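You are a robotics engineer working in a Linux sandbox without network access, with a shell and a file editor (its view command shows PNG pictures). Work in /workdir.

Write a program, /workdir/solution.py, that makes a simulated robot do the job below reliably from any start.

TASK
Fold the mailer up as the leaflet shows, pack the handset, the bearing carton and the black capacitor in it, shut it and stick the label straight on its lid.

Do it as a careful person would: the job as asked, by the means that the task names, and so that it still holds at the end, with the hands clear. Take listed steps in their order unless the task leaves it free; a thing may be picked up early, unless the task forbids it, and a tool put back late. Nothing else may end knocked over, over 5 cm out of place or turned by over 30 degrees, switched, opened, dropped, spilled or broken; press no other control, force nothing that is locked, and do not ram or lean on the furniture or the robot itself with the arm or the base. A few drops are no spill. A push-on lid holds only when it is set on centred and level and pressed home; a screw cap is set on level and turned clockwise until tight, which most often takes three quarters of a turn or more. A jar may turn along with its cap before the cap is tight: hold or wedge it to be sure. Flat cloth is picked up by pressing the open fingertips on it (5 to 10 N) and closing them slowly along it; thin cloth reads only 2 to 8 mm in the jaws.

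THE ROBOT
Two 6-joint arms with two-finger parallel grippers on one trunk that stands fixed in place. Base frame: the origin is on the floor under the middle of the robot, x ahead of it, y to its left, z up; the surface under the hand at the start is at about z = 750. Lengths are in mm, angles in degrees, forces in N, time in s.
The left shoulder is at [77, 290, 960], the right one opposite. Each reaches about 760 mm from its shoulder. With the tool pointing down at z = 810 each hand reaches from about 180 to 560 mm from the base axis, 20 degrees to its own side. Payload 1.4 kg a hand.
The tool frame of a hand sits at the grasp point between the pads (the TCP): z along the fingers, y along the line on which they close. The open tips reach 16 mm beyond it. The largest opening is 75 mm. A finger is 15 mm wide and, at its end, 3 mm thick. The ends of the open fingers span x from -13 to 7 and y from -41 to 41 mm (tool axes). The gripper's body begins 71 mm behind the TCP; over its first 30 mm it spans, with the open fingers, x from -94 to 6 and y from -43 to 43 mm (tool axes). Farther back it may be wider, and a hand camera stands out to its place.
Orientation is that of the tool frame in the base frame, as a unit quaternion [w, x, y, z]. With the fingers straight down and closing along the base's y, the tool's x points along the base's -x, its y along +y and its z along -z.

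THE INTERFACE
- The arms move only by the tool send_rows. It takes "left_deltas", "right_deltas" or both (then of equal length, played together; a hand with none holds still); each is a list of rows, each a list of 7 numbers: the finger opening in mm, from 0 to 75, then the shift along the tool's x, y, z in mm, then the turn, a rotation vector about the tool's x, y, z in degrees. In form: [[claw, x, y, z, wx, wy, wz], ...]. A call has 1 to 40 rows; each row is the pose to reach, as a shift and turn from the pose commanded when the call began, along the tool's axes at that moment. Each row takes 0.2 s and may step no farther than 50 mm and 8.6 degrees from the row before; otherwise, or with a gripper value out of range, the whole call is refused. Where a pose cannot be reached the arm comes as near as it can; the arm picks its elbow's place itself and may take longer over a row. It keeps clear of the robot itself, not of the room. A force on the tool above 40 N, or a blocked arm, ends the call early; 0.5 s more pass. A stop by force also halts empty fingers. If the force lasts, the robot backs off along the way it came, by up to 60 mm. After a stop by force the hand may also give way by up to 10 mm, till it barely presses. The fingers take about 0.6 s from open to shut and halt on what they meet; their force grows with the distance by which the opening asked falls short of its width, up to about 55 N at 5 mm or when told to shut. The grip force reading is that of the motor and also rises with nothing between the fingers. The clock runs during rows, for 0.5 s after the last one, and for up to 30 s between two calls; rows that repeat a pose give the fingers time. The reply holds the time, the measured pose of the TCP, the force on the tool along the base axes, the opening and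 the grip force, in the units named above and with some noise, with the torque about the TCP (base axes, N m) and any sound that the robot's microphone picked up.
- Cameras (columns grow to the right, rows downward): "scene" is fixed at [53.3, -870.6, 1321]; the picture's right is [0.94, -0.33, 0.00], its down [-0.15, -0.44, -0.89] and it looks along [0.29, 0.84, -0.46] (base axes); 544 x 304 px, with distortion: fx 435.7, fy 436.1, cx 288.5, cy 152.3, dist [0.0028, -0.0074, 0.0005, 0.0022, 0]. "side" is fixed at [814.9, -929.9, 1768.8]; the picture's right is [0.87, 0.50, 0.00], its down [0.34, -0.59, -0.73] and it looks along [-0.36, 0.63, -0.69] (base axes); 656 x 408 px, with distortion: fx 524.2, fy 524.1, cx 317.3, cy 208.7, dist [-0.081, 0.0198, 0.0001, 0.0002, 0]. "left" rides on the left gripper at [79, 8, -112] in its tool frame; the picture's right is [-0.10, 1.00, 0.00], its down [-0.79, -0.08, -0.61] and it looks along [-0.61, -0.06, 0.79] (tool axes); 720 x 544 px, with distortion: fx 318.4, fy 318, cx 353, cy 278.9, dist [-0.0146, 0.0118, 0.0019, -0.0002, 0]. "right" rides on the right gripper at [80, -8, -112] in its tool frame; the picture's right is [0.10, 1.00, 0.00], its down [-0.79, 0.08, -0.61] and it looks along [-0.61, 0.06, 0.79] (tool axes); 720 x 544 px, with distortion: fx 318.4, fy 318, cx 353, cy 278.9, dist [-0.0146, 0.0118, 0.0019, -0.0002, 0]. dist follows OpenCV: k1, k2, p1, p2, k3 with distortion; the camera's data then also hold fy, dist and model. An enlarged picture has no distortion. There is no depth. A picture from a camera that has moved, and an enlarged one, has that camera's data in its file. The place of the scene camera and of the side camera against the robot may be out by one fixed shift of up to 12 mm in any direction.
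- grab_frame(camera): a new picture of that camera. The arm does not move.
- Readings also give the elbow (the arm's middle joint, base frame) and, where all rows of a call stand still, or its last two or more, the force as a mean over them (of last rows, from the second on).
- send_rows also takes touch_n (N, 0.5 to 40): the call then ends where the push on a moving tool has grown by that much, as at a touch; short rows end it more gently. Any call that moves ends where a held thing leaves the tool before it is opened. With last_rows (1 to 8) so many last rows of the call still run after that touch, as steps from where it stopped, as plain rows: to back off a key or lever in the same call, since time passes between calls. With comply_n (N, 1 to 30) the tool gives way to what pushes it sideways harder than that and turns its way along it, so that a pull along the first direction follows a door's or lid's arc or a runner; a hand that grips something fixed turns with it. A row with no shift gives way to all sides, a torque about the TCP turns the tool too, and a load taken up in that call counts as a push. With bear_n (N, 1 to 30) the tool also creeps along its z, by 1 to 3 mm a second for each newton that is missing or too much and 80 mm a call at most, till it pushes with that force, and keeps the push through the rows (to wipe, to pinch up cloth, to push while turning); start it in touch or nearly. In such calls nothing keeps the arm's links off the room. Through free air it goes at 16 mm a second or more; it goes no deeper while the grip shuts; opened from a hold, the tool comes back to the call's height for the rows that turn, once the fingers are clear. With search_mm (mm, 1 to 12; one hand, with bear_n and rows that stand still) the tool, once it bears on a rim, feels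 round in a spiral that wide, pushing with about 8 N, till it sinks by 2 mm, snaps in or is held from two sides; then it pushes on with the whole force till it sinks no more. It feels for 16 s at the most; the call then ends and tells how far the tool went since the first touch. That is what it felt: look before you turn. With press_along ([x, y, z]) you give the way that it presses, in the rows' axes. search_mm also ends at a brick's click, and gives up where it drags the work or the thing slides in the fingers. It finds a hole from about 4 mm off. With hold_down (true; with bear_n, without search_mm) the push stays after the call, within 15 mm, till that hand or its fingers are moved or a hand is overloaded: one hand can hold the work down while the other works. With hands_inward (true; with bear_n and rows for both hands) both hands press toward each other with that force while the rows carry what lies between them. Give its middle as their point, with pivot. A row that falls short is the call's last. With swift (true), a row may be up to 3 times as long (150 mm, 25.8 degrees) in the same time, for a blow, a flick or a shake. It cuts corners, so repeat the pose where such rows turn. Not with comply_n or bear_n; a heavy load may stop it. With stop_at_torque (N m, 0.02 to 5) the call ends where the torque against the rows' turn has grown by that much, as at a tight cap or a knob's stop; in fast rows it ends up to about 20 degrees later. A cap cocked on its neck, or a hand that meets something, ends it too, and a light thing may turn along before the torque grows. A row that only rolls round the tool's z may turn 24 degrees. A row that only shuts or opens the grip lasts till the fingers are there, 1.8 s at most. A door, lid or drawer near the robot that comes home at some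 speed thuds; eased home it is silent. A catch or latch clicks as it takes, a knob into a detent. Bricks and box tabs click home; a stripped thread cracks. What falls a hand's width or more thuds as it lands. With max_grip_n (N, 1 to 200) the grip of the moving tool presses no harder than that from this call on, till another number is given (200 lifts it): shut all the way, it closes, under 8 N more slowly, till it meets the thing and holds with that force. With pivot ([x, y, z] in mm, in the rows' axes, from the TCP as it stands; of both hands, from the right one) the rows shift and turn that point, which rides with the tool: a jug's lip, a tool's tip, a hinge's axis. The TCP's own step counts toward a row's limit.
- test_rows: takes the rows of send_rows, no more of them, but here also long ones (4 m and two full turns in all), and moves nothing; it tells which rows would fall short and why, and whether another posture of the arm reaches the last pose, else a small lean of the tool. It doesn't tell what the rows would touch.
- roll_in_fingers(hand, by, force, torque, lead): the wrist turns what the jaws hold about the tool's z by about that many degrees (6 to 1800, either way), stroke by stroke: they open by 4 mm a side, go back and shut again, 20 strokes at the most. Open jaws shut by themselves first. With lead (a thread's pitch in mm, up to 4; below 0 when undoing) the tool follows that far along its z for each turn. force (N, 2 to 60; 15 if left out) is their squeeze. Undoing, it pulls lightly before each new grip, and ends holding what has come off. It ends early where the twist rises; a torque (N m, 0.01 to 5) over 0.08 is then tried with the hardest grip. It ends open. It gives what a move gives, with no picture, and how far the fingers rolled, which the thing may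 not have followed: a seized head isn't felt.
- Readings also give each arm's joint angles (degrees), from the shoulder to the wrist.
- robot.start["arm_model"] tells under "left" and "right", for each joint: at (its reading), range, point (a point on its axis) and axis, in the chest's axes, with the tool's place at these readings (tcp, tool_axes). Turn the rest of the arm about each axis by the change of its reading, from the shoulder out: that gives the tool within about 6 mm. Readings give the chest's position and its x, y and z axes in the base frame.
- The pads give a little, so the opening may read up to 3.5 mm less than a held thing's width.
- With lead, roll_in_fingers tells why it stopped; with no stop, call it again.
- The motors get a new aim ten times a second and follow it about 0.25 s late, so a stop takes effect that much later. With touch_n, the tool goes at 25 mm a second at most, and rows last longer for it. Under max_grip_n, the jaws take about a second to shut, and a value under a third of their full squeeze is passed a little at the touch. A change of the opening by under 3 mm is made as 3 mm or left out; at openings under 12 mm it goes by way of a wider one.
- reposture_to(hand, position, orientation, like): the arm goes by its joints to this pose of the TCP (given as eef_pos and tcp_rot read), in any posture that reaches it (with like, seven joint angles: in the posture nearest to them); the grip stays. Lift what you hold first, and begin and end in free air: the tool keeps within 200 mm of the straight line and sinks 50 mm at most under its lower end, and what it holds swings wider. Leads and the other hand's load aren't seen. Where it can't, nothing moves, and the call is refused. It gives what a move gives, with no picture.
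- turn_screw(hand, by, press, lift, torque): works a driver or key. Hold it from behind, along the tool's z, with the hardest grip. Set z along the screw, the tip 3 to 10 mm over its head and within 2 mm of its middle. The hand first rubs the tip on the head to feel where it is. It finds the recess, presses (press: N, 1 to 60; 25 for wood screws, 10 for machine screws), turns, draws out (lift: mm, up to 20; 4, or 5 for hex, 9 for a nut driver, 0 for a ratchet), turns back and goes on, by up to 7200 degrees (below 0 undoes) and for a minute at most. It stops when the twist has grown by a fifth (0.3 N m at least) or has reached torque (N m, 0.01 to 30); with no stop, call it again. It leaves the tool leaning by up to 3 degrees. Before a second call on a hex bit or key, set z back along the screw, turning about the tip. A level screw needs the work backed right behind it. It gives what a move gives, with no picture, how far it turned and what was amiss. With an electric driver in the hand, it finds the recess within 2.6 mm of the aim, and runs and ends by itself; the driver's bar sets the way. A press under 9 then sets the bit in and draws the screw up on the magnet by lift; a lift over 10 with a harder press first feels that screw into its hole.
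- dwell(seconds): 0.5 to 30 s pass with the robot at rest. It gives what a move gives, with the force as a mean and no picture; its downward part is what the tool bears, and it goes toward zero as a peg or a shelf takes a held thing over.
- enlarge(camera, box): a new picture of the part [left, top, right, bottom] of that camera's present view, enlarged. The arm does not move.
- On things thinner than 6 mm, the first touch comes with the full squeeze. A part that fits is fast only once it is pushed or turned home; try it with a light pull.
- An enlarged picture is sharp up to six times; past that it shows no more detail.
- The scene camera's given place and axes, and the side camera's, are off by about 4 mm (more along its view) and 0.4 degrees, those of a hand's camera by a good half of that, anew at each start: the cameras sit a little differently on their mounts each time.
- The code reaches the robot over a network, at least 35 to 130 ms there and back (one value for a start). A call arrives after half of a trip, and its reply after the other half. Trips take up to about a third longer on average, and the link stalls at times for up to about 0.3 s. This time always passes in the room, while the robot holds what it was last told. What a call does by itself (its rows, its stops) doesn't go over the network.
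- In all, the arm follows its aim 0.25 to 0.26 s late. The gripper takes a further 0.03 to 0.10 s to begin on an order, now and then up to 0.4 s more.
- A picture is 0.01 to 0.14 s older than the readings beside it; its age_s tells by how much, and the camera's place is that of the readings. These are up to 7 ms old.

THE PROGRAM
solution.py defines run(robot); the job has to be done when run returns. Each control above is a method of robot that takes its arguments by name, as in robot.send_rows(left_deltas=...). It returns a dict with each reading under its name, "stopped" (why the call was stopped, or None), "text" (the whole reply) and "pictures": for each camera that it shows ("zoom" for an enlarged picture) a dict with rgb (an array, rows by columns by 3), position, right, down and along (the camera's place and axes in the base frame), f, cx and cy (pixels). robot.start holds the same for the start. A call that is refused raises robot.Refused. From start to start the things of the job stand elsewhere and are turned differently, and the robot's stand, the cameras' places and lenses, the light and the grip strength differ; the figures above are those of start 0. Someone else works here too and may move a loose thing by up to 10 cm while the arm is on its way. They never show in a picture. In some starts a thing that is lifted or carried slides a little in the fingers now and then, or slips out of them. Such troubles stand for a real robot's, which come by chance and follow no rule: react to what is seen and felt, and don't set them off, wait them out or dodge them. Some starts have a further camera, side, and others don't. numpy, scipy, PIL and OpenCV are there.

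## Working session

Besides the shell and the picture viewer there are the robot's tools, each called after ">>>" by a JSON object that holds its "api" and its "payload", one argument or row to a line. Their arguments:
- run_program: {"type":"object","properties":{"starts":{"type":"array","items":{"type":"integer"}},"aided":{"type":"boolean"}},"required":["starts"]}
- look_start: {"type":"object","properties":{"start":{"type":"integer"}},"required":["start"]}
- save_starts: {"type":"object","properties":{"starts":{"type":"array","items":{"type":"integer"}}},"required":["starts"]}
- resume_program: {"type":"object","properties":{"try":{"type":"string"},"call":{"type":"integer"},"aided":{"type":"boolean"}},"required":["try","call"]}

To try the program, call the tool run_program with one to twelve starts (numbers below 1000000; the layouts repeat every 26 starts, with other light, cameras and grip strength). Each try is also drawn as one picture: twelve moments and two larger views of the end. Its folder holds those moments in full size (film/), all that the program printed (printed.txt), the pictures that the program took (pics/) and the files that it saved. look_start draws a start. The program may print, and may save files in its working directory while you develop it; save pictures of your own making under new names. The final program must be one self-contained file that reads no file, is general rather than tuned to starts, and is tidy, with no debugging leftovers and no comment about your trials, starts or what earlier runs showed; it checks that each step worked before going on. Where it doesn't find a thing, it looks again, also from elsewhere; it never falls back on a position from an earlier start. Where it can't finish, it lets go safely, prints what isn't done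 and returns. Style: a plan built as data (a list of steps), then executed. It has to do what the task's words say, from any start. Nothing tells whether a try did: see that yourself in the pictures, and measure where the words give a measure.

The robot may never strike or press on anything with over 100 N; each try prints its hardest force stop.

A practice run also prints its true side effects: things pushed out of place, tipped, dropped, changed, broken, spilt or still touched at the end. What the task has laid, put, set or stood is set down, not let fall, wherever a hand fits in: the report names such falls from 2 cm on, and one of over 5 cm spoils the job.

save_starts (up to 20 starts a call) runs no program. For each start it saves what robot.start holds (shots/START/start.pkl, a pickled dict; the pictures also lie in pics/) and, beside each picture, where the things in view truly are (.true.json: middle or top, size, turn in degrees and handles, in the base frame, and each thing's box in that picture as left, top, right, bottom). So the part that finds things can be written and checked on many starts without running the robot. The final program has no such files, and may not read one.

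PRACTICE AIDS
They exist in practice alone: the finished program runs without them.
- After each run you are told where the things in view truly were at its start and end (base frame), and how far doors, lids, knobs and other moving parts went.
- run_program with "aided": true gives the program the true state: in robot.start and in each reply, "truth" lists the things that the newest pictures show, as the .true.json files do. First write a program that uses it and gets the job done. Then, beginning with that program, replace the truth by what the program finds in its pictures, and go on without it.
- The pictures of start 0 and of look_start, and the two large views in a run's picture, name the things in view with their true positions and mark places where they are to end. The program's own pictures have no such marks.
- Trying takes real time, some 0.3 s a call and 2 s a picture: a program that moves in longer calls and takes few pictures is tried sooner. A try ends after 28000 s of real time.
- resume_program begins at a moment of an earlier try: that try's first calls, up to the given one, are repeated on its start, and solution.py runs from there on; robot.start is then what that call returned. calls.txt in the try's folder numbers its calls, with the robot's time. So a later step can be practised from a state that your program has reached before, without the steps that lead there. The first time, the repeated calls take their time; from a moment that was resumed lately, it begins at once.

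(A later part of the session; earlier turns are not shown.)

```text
truly, parts that move: mailer right front ear turns from 90 (shut) to 0 (open) degrees: -0 at the start, -1.2 to 152.3 on the way, 89.5 at the end; mailer front wall turns from 90 (shut) to 0 (open) degrees: 0 at the start, -5.1 to 144.2 on the way, 89.4 at the end; mailer left inner wall turns from 90 (shut) to 0 (open) degrees: -0 at the start, -0 to 102 on the way, 92.4 at the end; mailer right outer wall turns from 90 (shut) to 0 (open) degrees: 0 at the start, 0 to 90.4 on the way, 89.6 at the end; mailer left wall top turns from 90 (shut) to 0 (open) degrees: -0 at the start, -0 to 91.3 on the way, 86.9 at the end; mailer left front ear turns from 90 (shut) to 0 (open) degrees: -0 at the start, -7 to 150.2 on the way, 89.5 at the end; mailer right wall top turns from 90 (shut) to 0 (open) degrees: -0 at the start, -0 to 100.9 on the way, 87.7 at the end; mailer left outer wall turns from 90 (shut) to 0 (open) degrees: 0 at the start, -0.2 to 90.4 on the way, 89.6 at the end
Trying to fold the left ears in and roll the left wall over them: the back wall has sunk
The mailer is folded, packed, shut and labelled.

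start 7: the program did not end by itself; ended at 195 s after 192 calls; force stops 0; side effects: post box left dust is still touched; picture: runs/081_start7/film.png
truly, at the start (base frame, mm): mailer middle [324.0, -119.0, 763.0], turned -74.0 degrees; handset middle [429.0, 160.0, 770.0], turned -55.0 degrees; mailer inside top [328.0, -118.0, 764.0], turned -74.0 degrees; bearing carton middle [404.0, 250.0, 770.0], turned -71.0 degrees; black capacitor middle [237.0, 289.0, 771.0], turned 93.0 degrees; label middle [377.0, -410.0, 837.0], turned -90.0 degrees; mailer right outer wall middle [356.0, -231.0, 763.0], turned to 0.0 degrees (shut 90.0, open 0.0); mailer right wall top middle [365.0, -263.0, 763.0], turned to -0.0 degrees (shut 90.0, open 0.0); mailer left inner wall middle [274.0, 57.0, 763.0], turned to -0.0 degrees (shut 90.0, open 0.0); mailer right front ear middle [272.0, -247.0, 763.0], turned to -0.0 degrees (shut 90.0, open 0.0); mailer right back ear middle [436.0, -199.0, 763.0], turned to 0.0 degrees (shut 90.0, open 0.0); mailer left wall top middle [283.0, 25.0, 763.0], turned to -0.0 degrees (shut 90.0, open 0.0); mailer right inner wall middle [374.0, -295.0, 763.0], turned to -0.0 degrees (shut 90.0, open 0.0); mailer front wall middle [241.0, -143.0, 763.0], turned to 0.0 degrees (shut 90.0, open 0.0); mailer left back ear middle [376.0, 9.0, 763.0], turned to 0.0 degrees (shut 90.0, open 0.0); mailer left outer wall middle [292.0, -7.0, 763.0], turned to 0.0 degrees (shut 90.0, open 0.0)
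truly, at the end (base frame, mm): mailer middle [436.0, -38.0, 793.0], turned -88.0 degrees; handset middle [496.0, 275.0, 770.0], turned -180.0 degrees; mailer inside top [439.0, -38.0, 796.0], turned -88.0 degrees; bearing carton middle [404.0, 250.0, 770.0], turned -71.0 degrees; black capacitor middle [237.0, 289.0, 771.0], turned 93.0 degrees; label middle [377.0, -410.0, 837.0], turned -90.0 degrees; mailer left lid wing middle [583.0, 60.0, 887.0], turned to 22.8 degrees (shut 90.0, open 0.0); mailer left back ear middle [510.0, 70.0, 838.0], turned to 0.0 degrees (shut 90.0, open 0.0); mailer lid middle [589.0, -38.0, 873.0], turned to 1.9 degrees (shut 90.0, open 0.0); mailer tuck flap middle [662.0, -38.0, 913.0], turned to -0.0 degrees (shut 90.0, open 0.0); mailer back wall middle [514.0, -38.0, 832.0], turned to 1.2 degrees (shut 90.0, open 0.0); mailer left outer wall middle [433.0, 79.0, 800.0], turned to 0.5 degrees (shut 90.0, open 0.0); mailer left wall top middle [432.0, 112.0, 802.0], turned to -0.0 degrees (shut 90.0, open 0.0); mailer left inner wall middle [431.0, 145.0, 805.0], turned to -0.0 degrees (shut 90.0, open 0.0); mailer right front ear middle [360.0, -147.0, 769.0], turned to 1.6 degrees (shut 90.0, open 0.0); mailer right outer wall middle [438.0, -154.0, 788.0], turned to 3.1 degrees (shut 90.0, open 0.0)
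truly, parts that move: mailer right outer wall turns from 90 (shut) to 0 (open) degrees: 0 at the start, 0 to 3.1 on the way, 3.1 at the end; mailer right wall top turns from 90 (shut) to 0 (open) degrees: -0 at the start, -0 to 0.7 on the way, 0.7 at the end; mailer left inner wall turns from 90 (shut) to 0 (open) degrees: -0 at the start, -0 to -0 on the way, -0 at the end; mailer right front ear turns from 90 (shut) to 0 (open) degrees: -0 at the start, -0 to 3.4 on the way, 1.6 at the end; mailer right back ear turns from 90 (shut) to 0 (open) degrees: 0 at the start, 0 to 0 on the way, 0 at the end; mailer left wall top turns from 90 (shut) to 0 (open) degrees: -0 at the start, -0 to -0 on the way, -0 at the end; mailer right inner wall turns from 90 (shut) to 0 (open) degrees: -0 at the start, -0 to 0.4 on the way, 0.4 at the end; mailer front wall turns from 90 (shut) to 0 (open) degrees: 0 at the start, -6.1 to 70.1 on the way, 37 at the end

start 9: the program ran to its end; ended at 1061 s after 1250 calls; force stops 0; side effects: none; picture: runs/081_start9/film.png
truly, at the start (base frame, mm): mailer middle [487.0, 10.0, 763.0], turned -90.0 degrees; handset middle [569.0, 306.0, 770.0], turned -87.0 degrees; mailer inside top [491.0, 10.0, 764.0], turned -90.0 degrees; bearing carton middle [369.0, 386.0, 770.0], turned 125.0 degrees; black capacitor middle [472.0, 387.0, 771.0], turned -39.0 degrees; label middle [527.0, -310.0, 837.0], turned -90.0 degrees; mailer left front ear middle [402.0, 118.0, 763.0], turned to -0.0 degrees (shut 90.0, open 0.0); mailer left inner wall middle [487.0, 193.0, 763.0], turned to -0.0 degrees (shut 90.0, open 0.0); mailer left wall top middle [487.0, 160.0, 763.0], turned to -0.0 degrees (shut 90.0,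 open 0.0); mailer left outer wall middle [487.0, 127.0, 763.0], turned to 0.0 degrees (shut 90.0, open 0.0); label feeder middle [560.0, -310.0, 799.0], turned -90.0 degrees; mailer front wall middle [400.0, 10.0, 763.0], turned to 0.0 degrees (shut 90.0, open 0.0); mailer right inner wall middle [487.0, -173.0, 763.0], turned to -0.0 degrees (shut 90.0, open 0.0); mailer left back ear middle [572.0, 118.0, 763.0], turned to 0.0 degrees (shut 90.0, open 0.0); mailer right front ear middle [402.0, -98.0, 763.0], turned to -0.0 degrees (shut 90.0, open 0.0); mailer right wall top middle [487.0, -140.0, 763.0], turned to -0.0 degrees (shut 90.0, open 0.0)
truly, at the end (base frame, mm): mailer middle [431.0, 2.0, 763.0], turned -89.0 degrees; handset middle [434.0, 6.0, 772.0], turned -88.0 degrees; mailer inside top [435.0, 3.0, 764.0], turned -89.0 degrees; bearing carton middle [430.0, -45.0, 772.0], turned -173.0 degrees; black capacitor middle [435.0, 50.0, 773.0], turned -5.0 degrees; label middle [431.0, -23.0, 824.0], turned -82.0 degrees; label feeder middle [561.0, -310.0, 799.0], turned -90.0 degrees; mailer left wall top middle [430.0, 86.0, 825.0], turned to 87.1 degrees (shut 90.0, open 0.0); mailer right wall top middle [433.0, -81.0, 825.0], turned to 87.8 degrees (shut 90.0, open 0.0); mailer left front ear middle [398.0, 85.0, 793.0], turned to 89.5 degrees (shut 90.0, open 0.0); mailer left outer wall middle [429.0, 88.0, 794.0], turned to 89.6 degrees (shut 90.0, open 0.0); mailer right front ear middle [402.0, -82.0, 793.0], turned to 89.5 degrees (shut 90.0, open 0.0); mailer left inner wall middle [430.0, 83.0, 795.0], turned to 92.2 degrees (shut 90.0, open 0.0); mailer left lid wing middle [429.0, 79.0, 800.0], turned to 92.5 degrees (shut 90.0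, open 0.0); mailer right outer wall middle [433.0, -84.0, 794.0], turned to 89.6 degrees (shut 90.0, open 0.0); mailer right inner wall middle [433.0, -79.0, 795.0], turned to 91.8 degrees (shut 90.0, open 0.0)
truly, parts that move: mailer left front ear turns from 90 (shut) to 0 (open) degrees: -0 at the start, -6.4 to 152.5 on the way, 89.5 at the end; mailer left inner wall turns from 90 (shut) to 0 (open) degrees: -0 at the start, -0 to 106.7 on the way, 92.2 at the end; mailer left wall top turns from 90 (shut) to 0 (open) degrees: -0 at the start, -0 to 89.6 on the way, 87.1 at the end; mailer left outer wall turns from 90 (shut) to 0 (open) degrees: 0 at the start, -0.2 to 90.4 on the way, 89.6 at the end; mailer front wall turns from 90 (shut) to 0 (open) degrees: 0 at the start, -6.4 to 143.5 on the way, 89.4 at the end; mailer right inner wall turns from 90 (shut) to 0 (open) degrees: -0 at the start, -0 to 108.2 on the way, 91.8 at the end; mailer left back ear turns from 90 (shut) to 0 (open) degrees: 0 at the start, -12.3 to 146 on the way, 89.5 at the end; mailer right front ear turns from 90 (shut) to 0 (open) degrees: -0 at the start, -1.1 to 151.4 on the way, 89.5 at the end
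Trying to fold the left ears in and roll the left wall over them: the back wall has sunk
Trying to pack the black capacitor: the black capacitor is not in the box
The mailer is folded, packed, shut and labelled.

start 10: the program ran to its end; ended at 565 s after 626 calls; force stops 0; side effects: none; picture: runs/081_start10/film.png
truly, at the start (base frame, mm): mailer middle [465.0, -100.0, 763.0], turned -54.0 degrees; handset middle [456.0, 294.0, 770.0], turned -12.0 degrees; mailer inside top [468.0, -98.0, 764.0], turned -54.0 degrees; bearing carton middle [353.0, 157.0, 770.0], turned -61.0 degrees; black capacitor middle [438.0, 197.0, 771.0], turned -100.0 degrees; label middle [477.0, -410.0, 837.0], turned -90.0 degrees; mailer left inner wall middle [357.0, 48.0, 763.0], turned to -0.0 degrees (shut 90.0, open 0.0); mailer left wall top middle [376.0, 21.0, 763.0], turned to -0.0 degrees (shut 90.0, open 0.0); mailer left outer wall middle [396.0, -6.0, 763.0], turned to 0.0 degrees (shut 90.0, open 0.0); label feeder middle [510.0, -410.0, 799.0], turned -90.0 degrees; mailer left back ear middle [470.0, 38.0, 763.0], turned to 0.0 degrees (shut 90.0, open 0.0); mailer left front ear middle [332.0, -63.0, 763.0], turned to -0.0 degrees (shut 90.0, open 0.0); mailer left lid wing middle [546.0, 84.0, 763.0], turned to 0.0 degrees (shut 90.0, open 0.0); mailer right front ear middle [460.0, -238.0, 763.0], turned to -0.0 degrees (shut 90.0, open 0.0); mailer back wall middle [535.0, -49.0, 763.0], turned to -0.0 degrees (shut 90.0, open 0.0); mailer front wall middle [395.0, -151.0, 763.0], turned to 0.0 degrees (shut 90.0, open 0.0)
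truly, at the end (base frame, mm): mailer middle [427.0, -29.0, 763.0], turned -91.0 degrees; handset middle [456.0, 294.0, 770.0], turned -12.0 degrees; mailer inside top [431.0, -30.0, 764.0], turned -91.0 degrees; bearing carton middle [362.0, 288.0, 770.0], turned -90.0 degrees; black capacitor middle [530.0, 269.0, 771.0], turned -91.0 degrees; label middle [477.0, -410.0, 837.0], turned -90.0 degrees; label feeder middle [510.0, -410.0, 799.0], turned -90.0 degrees; mailer right inner wall middle [424.0, -212.0, 765.0], turned to 1.3 degrees (shut 90.0, open 0.0); mailer right wall top middle [424.0, -180.0, 764.0], turned to 1.2 degrees (shut 90.0, open 0.0); mailer right front ear middle [365.0, -136.0, 792.0], turned to -0.8 degrees (shut 90.0, open 0.0); mailer right lid wing middle [493.0, -132.0, 880.0], turned to -0.0 degrees (shut 90.0, open 0.0); mailer left wall top middle [429.0, 95.0, 814.0], turned to 39.1 degrees (shut 90.0, open 0.0); mailer right outer wall middle [425.0, -146.0, 763.0], turned to 0.6 degrees (shut 90.0, open 0.0); mailer right back ear middle [485.0, -139.0, 792.0], turned to -0.9 degrees (shut 90.0, open 0.0); mailer left inner wall middle [429.0, 66.0, 826.0], turned to 70.4 degrees (shut 90.0, open 0.0); mailer left lid wing middle [496.0, 70.0, 880.0], turned to 1.9 degrees (shut 90.0, open 0.0)
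truly, parts that move: mailer left inner wall turns from 90 (shut) to 0 (open) degrees: -0 at the start, -0 to 117.4 on the way, 70.4 at the end; mailer left wall top turns from 90 (shut) to 0 (open) degrees: -0 at the start, -0 to 71.4 on the way, 39.1 at the end; mailer left outer wall turns from 90 (shut) to 0 (open) degrees: 0 at the start, -0.4 to 90.4 on the way, 51.3 at the end; mailer left back ear turns from 90 (shut) to 0 (open) degrees: 0 at the start, -11.1 to 140 on the way, 81.9 at the end; mailer left front ear turns from 90 (shut) to 0 (open) degrees: -0 at the start, -6.4 to 155.3 on the way, 89.5 at the end; mailer left lid wing turns from 90 (shut) to 0 (open) degrees: 0 at the start, -9.2 to 28.4 on the way, 1.9 at the end; mailer right front ear turns from 90 (shut) to 0 (open) degrees: -0 at the start, -6.4 to 3.3 on the way, -0.8 at the end; mailer back wall turns from 90 (shut) to 0 (open) degrees: -0 at the start, -1.1 to 133 on the way, 83 at the end
Trying to fold the left ears in and roll the left wall over them: the back wall has sunk
Trying to fold the left ears in and roll the left wall over them: the tabs do not click into the floor
Not done: fold the left ears in and roll the left wall over them; let the box go; fold the right ears in and roll the right wall over them; draw the b

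start 11: the program ran to its end; ended at 1166 s after 1280 calls; force stops 0; side effects: none; picture: runs/081_start11/film.png
truly, at the start (base frame, mm): mailer middle [337.0, 60.0, 763.0], turned -90.0 degrees; handset middle [429.0, 310.0, 770.0], turned -55.0 degrees; mailer inside top [341.0, 60.0, 764.0], turned -90.0 degrees; bearing carton middle [250.0, 394.0, 770.0], turned -24.0 degrees; black capacitor middle [382.0, 426.0, 771.0], turned 103.0 degrees; label middle [377.0, -260.0, 837.0], turned -90.0 degrees; mailer right front ear middle [252.0, -48.0, 763.0], turned to -0.0 degrees (shut 90.0, open 0.0); mailer front wall middle [250.0, 60.0, 763.0], turned to 0.0 degrees (shut 90.0, open 0.0); mailer right outer wall middle [337.0, -57.0, 763.0], turned to 0.0 degrees (shut 90.0, open 0.0); mailer right wall top middle [337.0, -90.0, 763.0], turned to -0.0 degrees (shut 90.0, open 0.0); mailer right inner wall middle [337.0, -123.0, 763.0], turned to -0.0 degrees (shut 90.0, open 0.0); mailer right back ear middle [422.0, -48.0, 763.0], turned to 0.0 degrees (shut 90.0, open 0.0); mailer left inner wall middle [337.0, 243.0, 763.0], turned to -0.0 degrees (shut 90.0, open 0.0); mailer back wall middle [424.0, 60.0, 763.0], turned to -0.0 degrees (shut 90.0, open 0.0); packing board middle [419.0, 60.0, 756.0], turned -90.0 degrees; mailer left wall top middle [337.0, 210.0, 763.0], turned to -0.0 degrees (shut 90.0, open 0.0)
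truly, at the end (base frame, mm): mailer middle [432.0, 3.0, 763.0], turned -89.0 degrees; mailer inside top [436.0, 3.0, 764.0], turned -89.0 degrees; bearing carton middle [436.0, -42.0, 772.0], turned 8.0 degrees; label middle [377.0, -260.0, 837.0], turned -90.0 degrees; label feeder middle [410.0, -260.0, 799.0], turned -90.0 degrees; new armature middle [469.0, -660.0, 828.0], turned -90.0 degrees; wooden armature block middle [469.0, -660.0, 762.0], turned -90.0 degrees; mailer left wall top middle [431.0, 86.0, 825.0], turned to 87.8 degrees (shut 90.0, open 0.0); mailer right wall top middle [433.0, -81.0, 825.0], turned to 87.6 degrees (shut 90.0, open 0.0); mailer left front ear middle [399.0, 86.0, 793.0], turned to 89.5 degrees (shut 90.0, open 0.0); mailer right front ear middle [402.0, -81.0, 793.0], turned to 89.5 degrees (shut 90.0, open 0.0); mailer left outer wall middle [431.0, 89.0, 794.0], turned to 89.6 degrees (shut 90.0, open 0.0); mailer right outer wall middle [433.0, -83.0, 794.0], turned to 89.6 degrees (shut 90.0, open 0.0); mailer left inner wall middle [431.0, 84.0, 795.0], turned to 91.6 degrees (shut 90.0, open 0.0); mailer right inner wall middle [433.0, -79.0, 795.0], turned to 92.3 degrees (shut 90.0, open 0.0); mailer left lid wing middle [431.0, 79.0, 800.0], turned to 92.7 degrees (shut 90.0, open 0.0)
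truly, parts that move: mailer right front ear turns from 90 (shut) to 0 (open) degrees: -0 at the start, -1 to 152.6 on the way, 89.5 at the end; mailer front wall turns from 90 (shut) to 0 (open) degrees: 0 at the start, -5.4 to 143.5 on the way, 89.2 at the end; mailer right outer wall turns from 90 (shut) to 0 (open) degrees: 0 at the start, 0 to 90.4 on the way, 89.6 at the end; mailer right wall top turns from 90 (shut) to 0 (open) degrees: -0 at the start, -0 to 100.8 on the way, 87.6 at the end; mailer right inner wall turns from 90 (shut) to 0 (open) degrees: -0 at the start, -0 to 106.7 on the way, 92.3 at the end; mailer right back ear turns from 90 (shut) to 0 (open) degrees: 0 at the start, -1.2 to 154.1 on the way, 89.5 at the end; mailer left inner wall turns from 90 (shut) to 0 (open) degrees: -0 at the start, -0 to 106.5 on the way, 91.6 at the end; mailer back wall turns from 90 (shut) to 0 (open) degrees: -0 at the start, -0 to 97.4 on the way, 91.2 at the end
Trying to fold the left ears in and roll the left wall over them: the back wall has sunk
Trying to pack the bearing carton: the left hand has no room for its work
Trying to peel the label off its feeder: right hand would fall short: row 16, 17, 18, 19, 20, 21 (row 16: the arm would meet the robot's body; short b
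Trying to peel the label off its feeder: right hand would fall short: row 16, 17, 18, 19, 20, 21 (row 16: the arm would meet the robot's body; short b
Not done: peel the label off its feeder; stick the label on the lid; leave the lid shut.

start 12: the program ran to its end; ended at 793 s after 917 calls; force stops 0; side effects: none; picture: runs/081_start12/film.png
truly, at the start (base frame, mm): mailer middle [468.0, -72.0, 763.0], turned -161.0 degrees; handset middle [482.0, 153.0, 770.0], turned 61.0 degrees; mailer inside top [469.0, -76.0, 764.0], turned -161.0 degrees; bearing carton middle [261.0, 174.0, 770.0], turned 91.0 degrees; black capacitor middle [294.0, 61.0, 771.0], turned -172.0 degrees; label middle [427.0, -460.0, 837.0], turned -90.0 degrees; mailer right back ear middle [394.0, -188.0, 763.0], turned to 0.0 degrees (shut 90.0, open 0.0); mailer right inner wall middle [295.0, -133.0, 763.0], turned to -0.0 degrees (shut 90.0, open 0.0); mailer right wall top middle [326.0, -122.0, 763.0], turned to -0.0 degrees (shut 90.0, open 0.0); mailer right outer wall middle [358.0, -111.0, 763.0], turned to 0.0 degrees (shut 90.0, open 0.0); mailer right lid wing middle [431.0, -270.0, 763.0], turned to 0.0 degrees (shut 90.0, open 0.0); packing board middle [469.0, -140.0, 756.0], turned -90.0 degrees; mailer right front ear middle [338.0, -27.0, 763.0], turned to -0.0 degrees (shut 90.0, open 0.0); mailer back wall middle [497.0, -154.0, 763.0], turned to -0.0 degrees (shut 90.0, open 0.0); mailer front wall middle [439.0, 10.0, 763.0], turned to 0.0 degrees (shut 90.0, open 0.0); mailer lid middle [525.0, -235.0, 763.0], turned to -0.0 degrees (shut 90.0, open 0.0)
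truly, at the end (base frame, mm): mailer middle [436.0, -46.0, 763.0], turned -90.0 degrees; handset middle [397.0, 237.0, 770.0], turned 120.0 degrees; mailer inside top [440.0, -46.0, 764.0], turned -90.0 degrees; bearing carton middle [261.0, 174.0, 770.0], turned 90.0 degrees; black capacitor middle [493.0, 239.0, 771.0], turned 90.0 degrees; label middle [427.0, -460.0, 837.0], turned -90.0 degrees; label feeder middle [460.0, -460.0, 799.0], turned -90.0 degrees; mailer right lid wing middle [491.0, -146.0, 881.0], turned to 0.1 degrees (shut 90.0, open 0.0); mailer right wall top middle [437.0, -129.0, 825.0], turned to 88.3 degrees (shut 90.0, open 0.0); mailer right front ear middle [405.0, -129.0, 792.0], turned to 89.5 degrees (shut 90.0, open 0.0); mailer left lid wing middle [489.0, 55.0, 881.0], turned to 1.9 degrees (shut 90.0, open 0.0); mailer right outer wall middle [437.0, -132.0, 794.0], turned to 89.6 degrees (shut 90.0, open 0.0); mailer right inner wall middle [437.0, -127.0, 795.0], turned to 92.1 degrees (shut 90.0, open 0.0); mailer left wall top middle [436.0, 38.0, 825.0], turned to 86.8 degrees (shut 90.0, open 0.0); mailer right back ear middle [468.0, -129.0, 793.0], turned to 89.5 degrees (shut 90.0, open 0.0); mailer left front ear middle [405.0, 38.0, 792.0], turned to 89.5 degrees (shut 90.0, open 0.0)
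truly, parts that move: mailer right back ear turns from 90 (shut) to 0 (open) degrees: 0 at the start, -1.2 to 148.1 on the way, 89.5 at the end; mailer right inner wall turns from 90 (shut) to 0 (open) degrees: -0 at the start, -0 to 101.1 on the way, 92.1 at the end; mailer right wall top turns from 90 (shut) to 0 (open) degrees: -0 at the start, -0 to 100.9 on the way, 88.3 at the end; mailer right outer wall turns from 90 (shut) to 0 (open) degrees: 0 at the start, 0 to 90.4 on the way, 89.6 at the end; mailer right lid wing turns from 90 (shut) to 0 (open) degrees: 0 at the start, 0 to 0.1 on the way, 0.1 at the end; mailer right front ear turns from 90 (shut) to 0 (open) degrees: -0 at the start, -0.9 to 152.7 on the way, 89.5 at the end; mailer back wall turns from 90 (shut) to 0 (open) degrees: -0 at the start, -0 to 131.4 on the way, 89.3 at the end; mailer front wall turns from 90 (shut) to 0 (open) degrees: 0 at the start, -6.1 to 143.3 on the way, 89.9 at the end
Trying to fold the left ears in and roll the left wall over them: the back wall has sunk
Trying to pack the bearing carton: the bearing carton does not stay where it is seen
Trying to pack the bearing carton: the bearing carton does not stay where it is seen
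Not done: pack the bearing carton; pack the black capacitor; pack the handset; fold the tuck and the right wing in; fold the left wing in; shut the li

start 13: the program ran to its end; ended at 1158 s after 1339 calls; force stops 0; side effects: none; picture: runs/081_start13/film.png
truly, at the start (base frame, mm): mailer middle [387.0, -40.0, 763.0], turned -90.0 degrees; handset middle [440.0, 227.0, 770.0], turned -10.0 degrees; mailer inside top [391.0, -40.0, 764.0], turned -90.0 degrees; bearing carton middle [280.0, 280.0, 770.0], turned 50.0 degrees; black capacitor middle [284.0, 148.0, 771.0], turned 138.0 degrees; label middle [427.0, -360.0, 837.0], turned -90.0 degrees; mailer right front ear middle [302.0, -148.0, 763.0], turned to -0.0 degrees (shut 90.0, open 0.0); mailer front wall middle [300.0, -40.0, 763.0], turned to 0.0 degrees (shut 90.0, open 0.0); mailer right outer wall middle [387.0, -157.0, 763.0], turned to 0.0 degrees (shut 90.0, open 0.0); mailer right wall top middle [387.0, -190.0, 763.0], turned to -0.0 degrees (shut 90.0, open 0.0); mailer right inner wall middle [387.0, -223.0, 763.0], turned to -0.0 degrees (shut 90.0, open 0.0); mailer left front ear middle [302.0, 68.0, 763.0], turned to -0.0 degrees (shut 90.0, open 0.0); mailer right back ear middle [472.0, -148.0, 763.0], turned to 0.0 degrees (shut 90.0, open 0.0); mailer back wall middle [474.0, -40.0, 763.0], turned to -0.0 degrees (shut 90.0, open 0.0); packing board middle [469.0, -40.0, 756.0], turned -90.0 degrees; mailer left outer wall middle [387.0, 77.0, 763.0], turned to 0.0 degrees (shut 90.0, open 0.0)
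truly, at the end (base frame, mm): mailer middle [428.0, 25.0, 763.0], turned -89.0 degrees; handset middle [429.0, 28.0, 772.0], turned 90.0 degrees; mailer inside top [432.0, 25.0, 764.0], turned -89.0 degrees; bearing carton middle [423.0, -20.0, 772.0], turned 7.0 degrees; black capacitor middle [424.0, 72.0, 773.0], turned 168.0 degrees; label middle [430.0, 2.0, 825.0], turned -84.0 degrees; label feeder middle [460.0, -360.0, 799.0], turned -90.0 degrees; mailer left wall top middle [426.0, 109.0, 825.0], turned to 86.8 degrees (shut 90.0, open 0.0); mailer left front ear middle [394.0, 108.0, 793.0], turned to 89.5 degrees (shut 90.0, open 0.0); mailer left outer wall middle [426.0, 111.0, 794.0], turned to 89.6 degrees (shut 90.0, open 0.0); mailer left inner wall middle [426.0, 106.0, 795.0], turned to 92.5 degrees (shut 90.0, open 0.0); mailer left lid wing middle [426.0, 101.0, 800.0], turned to 93.8 degrees (shut 90.0, open 0.0); mailer left back ear middle [456.0, 109.0, 792.0], turned to 89.5 degrees (shut 90.0, open 0.0); mailer right wall top middle [429.0, -59.0, 825.0], turned to 88.2 degrees (shut 90.0, open 0.0); mailer right front ear middle [398.0, -59.0, 793.0], turned to 89.5 degrees (shut 90.0, open 0.0); mailer right outer wall middle [429.0, -61.0, 794.0], turned to 89.6 degrees (shut 90.0, open 0.0)
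truly, parts that move: mailer right front ear turns from 90 (shut) to 0 (open) degrees: -0 at the start, -1.7 to 153.3 on the way, 89.5 at the end; mailer front wall turns from 90 (shut) to 0 (open) degrees: 0 at the start, -5.5 to 144 on the way, 89.3 at the end; mailer right outer wall turns from 90 (shut) to 0 (open) degrees: 0 at the start, 0 to 90.4 on the way, 89.6 at the end; mailer right wall top turns from 90 (shut) to 0 (open) degrees: -0 at the start, -0 to 103 on the way, 88.2 at the end; mailer right inner wall turns from 90 (shut) to 0 (open) degrees: -0 at the start, -0 to 103 on the way, 91.5 at the end; mailer left front ear turns from 90 (shut) to 0 (open) degrees: -0 at the start, -6.7 to 152.8 on the way, 89.5 at the end; mailer right back ear turns from 90 (shut) to 0 (open) degrees: 0 at the start, -1.2 to 144.5 on the way, 89.5 at the end; mailer back wall turns from 90 (shut) to 0 (open) degrees: -0 at the start, -1.3 to 131.7 on the way, 91.1 at the end
Trying to fold the left ears in and roll the left wall over them: the back wall has sunk
The mailer is folded, packed, shut and labelled.

start 19: the program ran to its end; ended at 533 s after 597 calls; force stops 0; side effects: none; picture: runs/081_start19/film.png
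truly, at the start (base frame, mm): mailer middle [437.0, -90.0, 763.0], turned -90.0 degrees; handset middle [433.0, 202.0, 770.0], turned -135.0 degrees; mailer inside top [441.0, -90.0, 764.0], turned -90.0 degrees; bearing carton middle [314.0, 151.0, 770.0], turned -101.0 degrees; black capacitor middle [448.0, 286.0, 771.0], turned -33.0 degrees; label middle [477.0, -410.0, 837.0], turned -90.0 degrees; mailer left front ear middle [352.0, 18.0, 763.0], turned to -0.0 degrees (shut 90.0, open 0.0); mailer left inner wall middle [437.0, 93.0, 763.0], turned to -0.0 degrees (shut 90.0, open 0.0); mailer left wall top middle [437.0, 60.0, 763.0], turned to -0.0 degrees (shut 90.0, open 0.0); mailer right front ear middle [352.0, -198.0, 763.0], turned to -0.0 degrees (shut 90.0, open 0.0); mailer front wall middle [350.0, -90.0, 763.0], turned to 0.0 degrees (shut 90.0, open 0.0); mailer left outer wall middle [437.0, 27.0, 763.0], turned to 0.0 degrees (shut 90.0, open 0.0); mailer right outer wall middle [437.0, -207.0, 763.0], turned to 0.0 degrees (shut 90.0, open 0.0); mailer right wall top middle [437.0, -240.0, 763.0], turned to -0.0 degrees (shut 90.0, open 0.0); mailer right inner wall middle [437.0, -273.0, 763.0], turned to -0.0 degrees (shut 90.0, open 0.0); mailer left back ear middle [522.0, 18.0, 763.0], turned to 0.0 degrees (shut 90.0, open 0.0)
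truly, at the end (base frame, mm): mailer middle [425.0, -29.0, 763.0], turned -91.0 degrees; handset middle [356.0, 262.0, 770.0], turned 180.0 degrees; mailer inside top [429.0, -29.0, 764.0], turned -91.0 degrees; bearing carton middle [314.0, 151.0, 770.0], turned -101.0 degrees; black capacitor middle [448.0, 286.0, 771.0], turned -33.0 degrees; label middle [477.0, -410.0, 837.0], turned -90.0 degrees; label feeder middle [510.0, -410.0, 799.0], turned -90.0 degrees; mailer right inner wall middle [421.0, -212.0, 765.0], turned to 1.3 degrees (shut 90.0, open 0.0); mailer right wall top middle [422.0, -179.0, 764.0], turned to 1.2 degrees (shut 90.0, open 0.0); mailer right front ear middle [363.0, -136.0, 792.0], turned to -0.8 degrees (shut 90.0, open 0.0); mailer right lid wing middle [490.0, -131.0, 881.0], turned to 0.0 degrees (shut 90.0, open 0.0); mailer left wall top middle [428.0, 96.0, 814.0], turned to 40.0 degrees (shut 90.0, open 0.0); mailer right outer wall middle [423.0, -146.0, 763.0], turned to 0.6 degrees (shut 90.0, open 0.0); mailer right back ear middle [483.0, -138.0, 792.0], turned to -0.9 degrees (shut 90.0, open 0.0); mailer left inner wall middle [427.0, 68.0, 827.0], turned to 67.7 degrees (shut 90.0, open 0.0); mailer left lid wing middle [494.0, 71.0, 881.0], turned to 1.9 degrees (shut 90.0, open 0.0)
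truly, parts that move: mailer left front ear turns from 90 (shut) to 0 (open) degrees: -0 at the start, -6.4 to 153.6 on the way, 88.9 at the end; mailer left inner wall turns from 90 (shut) to 0 (open) degrees: -0 at the start, -0 to 113.2 on the way, 67.7 at the end; mailer left wall top turns from 90 (shut) to 0 (open) degrees: -0 at the start, -0 to 74.9 on the way, 40 at the end; mailer right front ear turns from 90 (shut) to 0 (open) degrees: -0 at the start, -0.9 to 2.6 on the way, -0.8 at the end; mailer front wall turns from 90 (shut) to 0 (open) degrees: 0 at the start, -6.3 to 143.7 on the way, 83.1 at the end; mailer left outer wall turns from 90 (shut) to 0 (open) degrees: 0 at the start, -0.3 to 90.4 on the way, 51.1 at the end; mailer right outer wall turns from 90 (shut) to 0 (open) degrees: 0 at the start, 0 to 3.2 on the way, 0.6 at the end; mailer right wall top turns from 90 (shut) to 0 (open) degrees: -0 at the start, -0 to 3.4 on the way, 1.2 at the end
Trying to fold the left ears in and roll the left wall over them: the back wall has sunk
Trying to fold the left ears in and roll the left wall over them: the tabs do not click into the floor
Not done: fold the left ears in and roll the left wall over them; let the box go; fold the right ears in and roll the right wall over them; draw the b

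start 21: the program ran to its end; ended at 772 s after 876 calls; force stops 0; side effects: none; picture: runs/081_start21/film.png
truly, at the start (base frame, mm): mailer middle [387.0, 10.0, 763.0], turned -90.0 degrees; handset middle [487.0, 332.0, 770.0], turned -6.0 degrees; mailer inside top [391.0, 10.0, 764.0], turned -90.0 degrees; bearing carton middle [299.0, 359.0, 770.0], turned -77.0 degrees; black capacitor middle [472.0, 244.0, 771.0], turned 176.0 degrees; label middle [427.0, -310.0, 837.0], turned -90.0 degrees; mailer front wall middle [300.0, 10.0, 763.0], turned to 0.0 degrees (shut 90.0, open 0.0); mailer right front ear middle [302.0, -98.0, 763.0], turned to -0.0 degrees (shut 90.0, open 0.0); mailer left inner wall middle [387.0, 193.0, 763.0], turned to -0.0 degrees (shut 90.0, open 0.0); mailer left wall top middle [387.0, 160.0, 763.0], turned to -0.0 degrees (shut 90.0, open 0.0); mailer left front ear middle [302.0, 118.0, 763.0], turned to -0.0 degrees (shut 90.0, open 0.0); mailer right outer wall middle [387.0, -107.0, 763.0], turned to 0.0 degrees (shut 90.0, open 0.0); mailer left outer wall middle [387.0, 127.0, 763.0], turned to 0.0 degrees (shut 90.0, open 0.0); mailer right wall top middle [387.0, -140.0, 763.0], turned to -0.0 degrees (shut 90.0, open 0.0); mailer right inner wall middle [387.0, -173.0, 763.0], turned to -0.0 degrees (shut 90.0, open 0.0); mailer back wall middle [474.0, 10.0, 763.0], turned to -0.0 degrees (shut 90.0, open 0.0)
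truly, at the end (base frame, mm): mailer middle [411.0, 1.0, 763.0], turned -90.0 degrees; handset middle [487.0, 332.0, 770.0], turned -6.0 degrees; mailer inside top [415.0, 1.0, 764.0], turned -90.0 degrees; bearing carton middle [405.0, -45.0, 772.0], turned 9.0 degrees; black capacitor middle [410.0, 47.0, 773.0], turned 167.0 degrees; label middle [427.0, -310.0, 837.0], turned -90.0 degrees; label feeder middle [460.0, -310.0, 799.0], turned -90.0 degrees; mailer right lid wing middle [466.0, -100.0, 881.0], turned to 0.0 degrees (shut 90.0, open 0.0); mailer left lid wing middle [469.0, 101.0, 881.0], turned to -7.9 degrees (shut 90.0, open 0.0); mailer left wall top middle [412.0, 84.0, 825.0], turned to 86.6 degrees (shut 90.0, open 0.0); mailer right wall top middle [411.0, -83.0, 825.0], turned to 88.0 degrees (shut 90.0, open 0.0); mailer left front ear middle [380.0, 84.0, 793.0], turned to 89.5 degrees (shut 90.0, open 0.0); mailer right front ear middle [380.0, -83.0, 793.0], turned to 89.5 degrees (shut 90.0, open 0.0); mailer left outer wall middle [412.0, 87.0, 794.0], turned to 89.6 degrees (shut 90.0, open 0.0); mailer right outer wall middle [411.0, -85.0, 794.0], turned to 89.6 degrees (shut 90.0, open 0.0); mailer left inner wall middle [412.0, 82.0, 795.0], turned to 92.7 degrees (shut 90.0, open 0.0)
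truly, parts that move: mailer front wall turns from 90 (shut) to 0 (open) degrees: 0 at the start, -6.6 to 145.3 on the way, 89.5 at the end; mailer right front ear turns from 90 (shut) to 0 (open) degrees: -0 at the start, -0.8 to 151.7 on the way, 89.5 at the end; mailer left inner wall turns from 90 (shut) to 0 (open) degrees: -0 at the start, -0 to 103.8 on the way, 92.7 at the end; mailer left wall top turns from 90 (shut) to 0 (open) degrees: -0 at the start, -0 to 87.7 on the way, 86.6 at the end; mailer left front ear turns from 90 (shut) to 0 (open) degrees: -0 at the start, -9 to 154.4 on the way, 89.5 at the end; mailer right outer wall turns from 90 (shut) to 0 (open) degrees: 0 at the start, 0 to 90.4 on the way, 89.6 at the end; mailer left outer wall turns from 90 (shut) to 0 (open) degrees: 0 at the start, -0.3 to 90.4 on the way, 89.6 at the end; mailer right wall top turns from 90 (shut) to 0 (open) degrees: -0 at the start, -0 to 101 on the way, 88 at the end
Trying to pack the handset: the handset does not stay where it is seen
Trying to pack the handset: the handset does not stay where it is seen
Not done: pack the handset; fold the tuck and the right wing in; fold the left wing in; shut the lid; peel the label off its feeder; stick the label o

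start 22: the program ran to its end; ended at 531 s after 594 calls; force stops 0; side effects: none; picture: runs/081_start22/film.png
truly, at the start (base frame, mm): mailer middle [487.0, 10.0, 763.0], turned -90.0 degrees; handset middle [495.0, 398.0, 770.0], turned 19.0 degrees; mailer inside top [491.0, 10.0, 764.0], turned -90.0 degrees; bearing carton middle [465.0, 266.0, 770.0], turned -137.0 degrees; black capacitor middle [544.0, 308.0, 771.0], turned -45.0 degrees; label middle [527.0, -310.0, 837.0], turned -90.0 degrees; label feeder middle [560.0, -310.0, 799.0], turned -90.0 degrees; mailer right inner wall middle [487.0, -173.0, 763.0], turned to -0.0 degrees (shut 90.0, open 0.0); mailer right front ear middle [402.0, -98.0, 763.0], turned to -0.0 degrees (shut 90.0, open 0.0); mailer right wall top middle [487.0, -140.0, 763.0], turned to -0.0 degrees (shut 90.0, open 0.0); mailer right outer wall middle [487.0, -107.0, 763.0], turned to 0.0 degrees (shut 90.0, open 0.0)
truly, at the end (base frame, mm): mailer middle [444.0, 0.0, 763.0], turned -90.0 degrees; handset middle [495.0, 398.0, 770.0], turned 19.0 degrees; mailer inside top [448.0, 0.0, 764.0], turned -90.0 degrees; bearing carton middle [406.0, 290.0, 770.0], turned 180.0 degrees; black capacitor middle [544.0, 308.0, 771.0], turned -45.0 degrees; label middle [527.0, -310.0, 837.0], turned -90.0 degrees; label feeder middle [560.0, -310.0, 799.0], turned -90.0 degrees; mailer right inner wall middle [443.0, -183.0, 765.0], turned to 1.3 degrees (shut 90.0, open 0.0); mailer left wall top middle [445.0, 125.0, 814.0], turned to 42.5 degrees (shut 90.0, open 0.0); mailer right wall top middle [443.0, -150.0, 764.0], turned to 1.2 degrees (shut 90.0, open 0.0); mailer right front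 ear middle [384.0, -107.0, 792.0], turned to -0.7 degrees (shut 90.0, open 0.0); mailer left inner wall middle [445.0, 96.0, 825.0], turned to 68.5 degrees (shut 90.0, open 0.0); mailer right lid wing middle [511.0, -101.0, 881.0], turned to 0.0 degrees (shut 90.0, open 0.0); mailer left lid wing middle [511.0, 101.0, 881.0], turned to 1.8 degrees (shut 90.0, open 0.0); mailer left outer wall middle [445.0, 106.0, 787.0], turned to 51.2 degrees (shut 90.0, open 0.0); mailer right outer wall middle [443.0, -117.0, 763.0], turned to 0.6 degrees (shut 90.0, open 0.0)
truly, parts that move: mailer right inner wall turns from 90 (shut) to 0 (open) degrees: -0 at the start, -0 to 1.3 on the way, 1.3 at the end; mailer right front ear turns from 90 (shut) to 0 (open) degrees: -0 at the start, -1.8 to 3 on the way, -0.7 at the end; mailer right wall top turns from 90 (shut) to 0 (open) degrees: -0 at the start, -0 to 3.1 on the way, 1.2 at the end; mailer right outer wall turns from 90 (shut) to 0 (open) degrees: 0 at the start, 0 to 3.3 on the way, 0.6 at the end; mailer right back ear turns from 90 (shut) to 0 (open) degrees: 0 at the start, -1.3 to 1.4 on the way, -0.9 at the end; mailer left inner wall turns from 90 (shut) to 0 (open) degrees: -0 at the start, -0 to 115.5 on the way, 68.5 at the end; mailer left wall top turns from 90 (shut) to 0 (open) degrees: -0 at the start, -0 to 74.7 on the way, 42.5 at the end; mailer left front ear turns from 90 (shut) to 0 (open) degrees: -0 at the start, -6.9 to 154.9 on the way, 89.5 at the end
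Trying to fold the left ears in and roll the left wall over them: the back wall has sunk
Trying to fold the left ears in and roll the left wall over them: the tabs do not click into the floor
Not done: fold the left ears in and roll the left wall over them; let the box go; fold the right ears in and roll the right wall over them; draw the b
```

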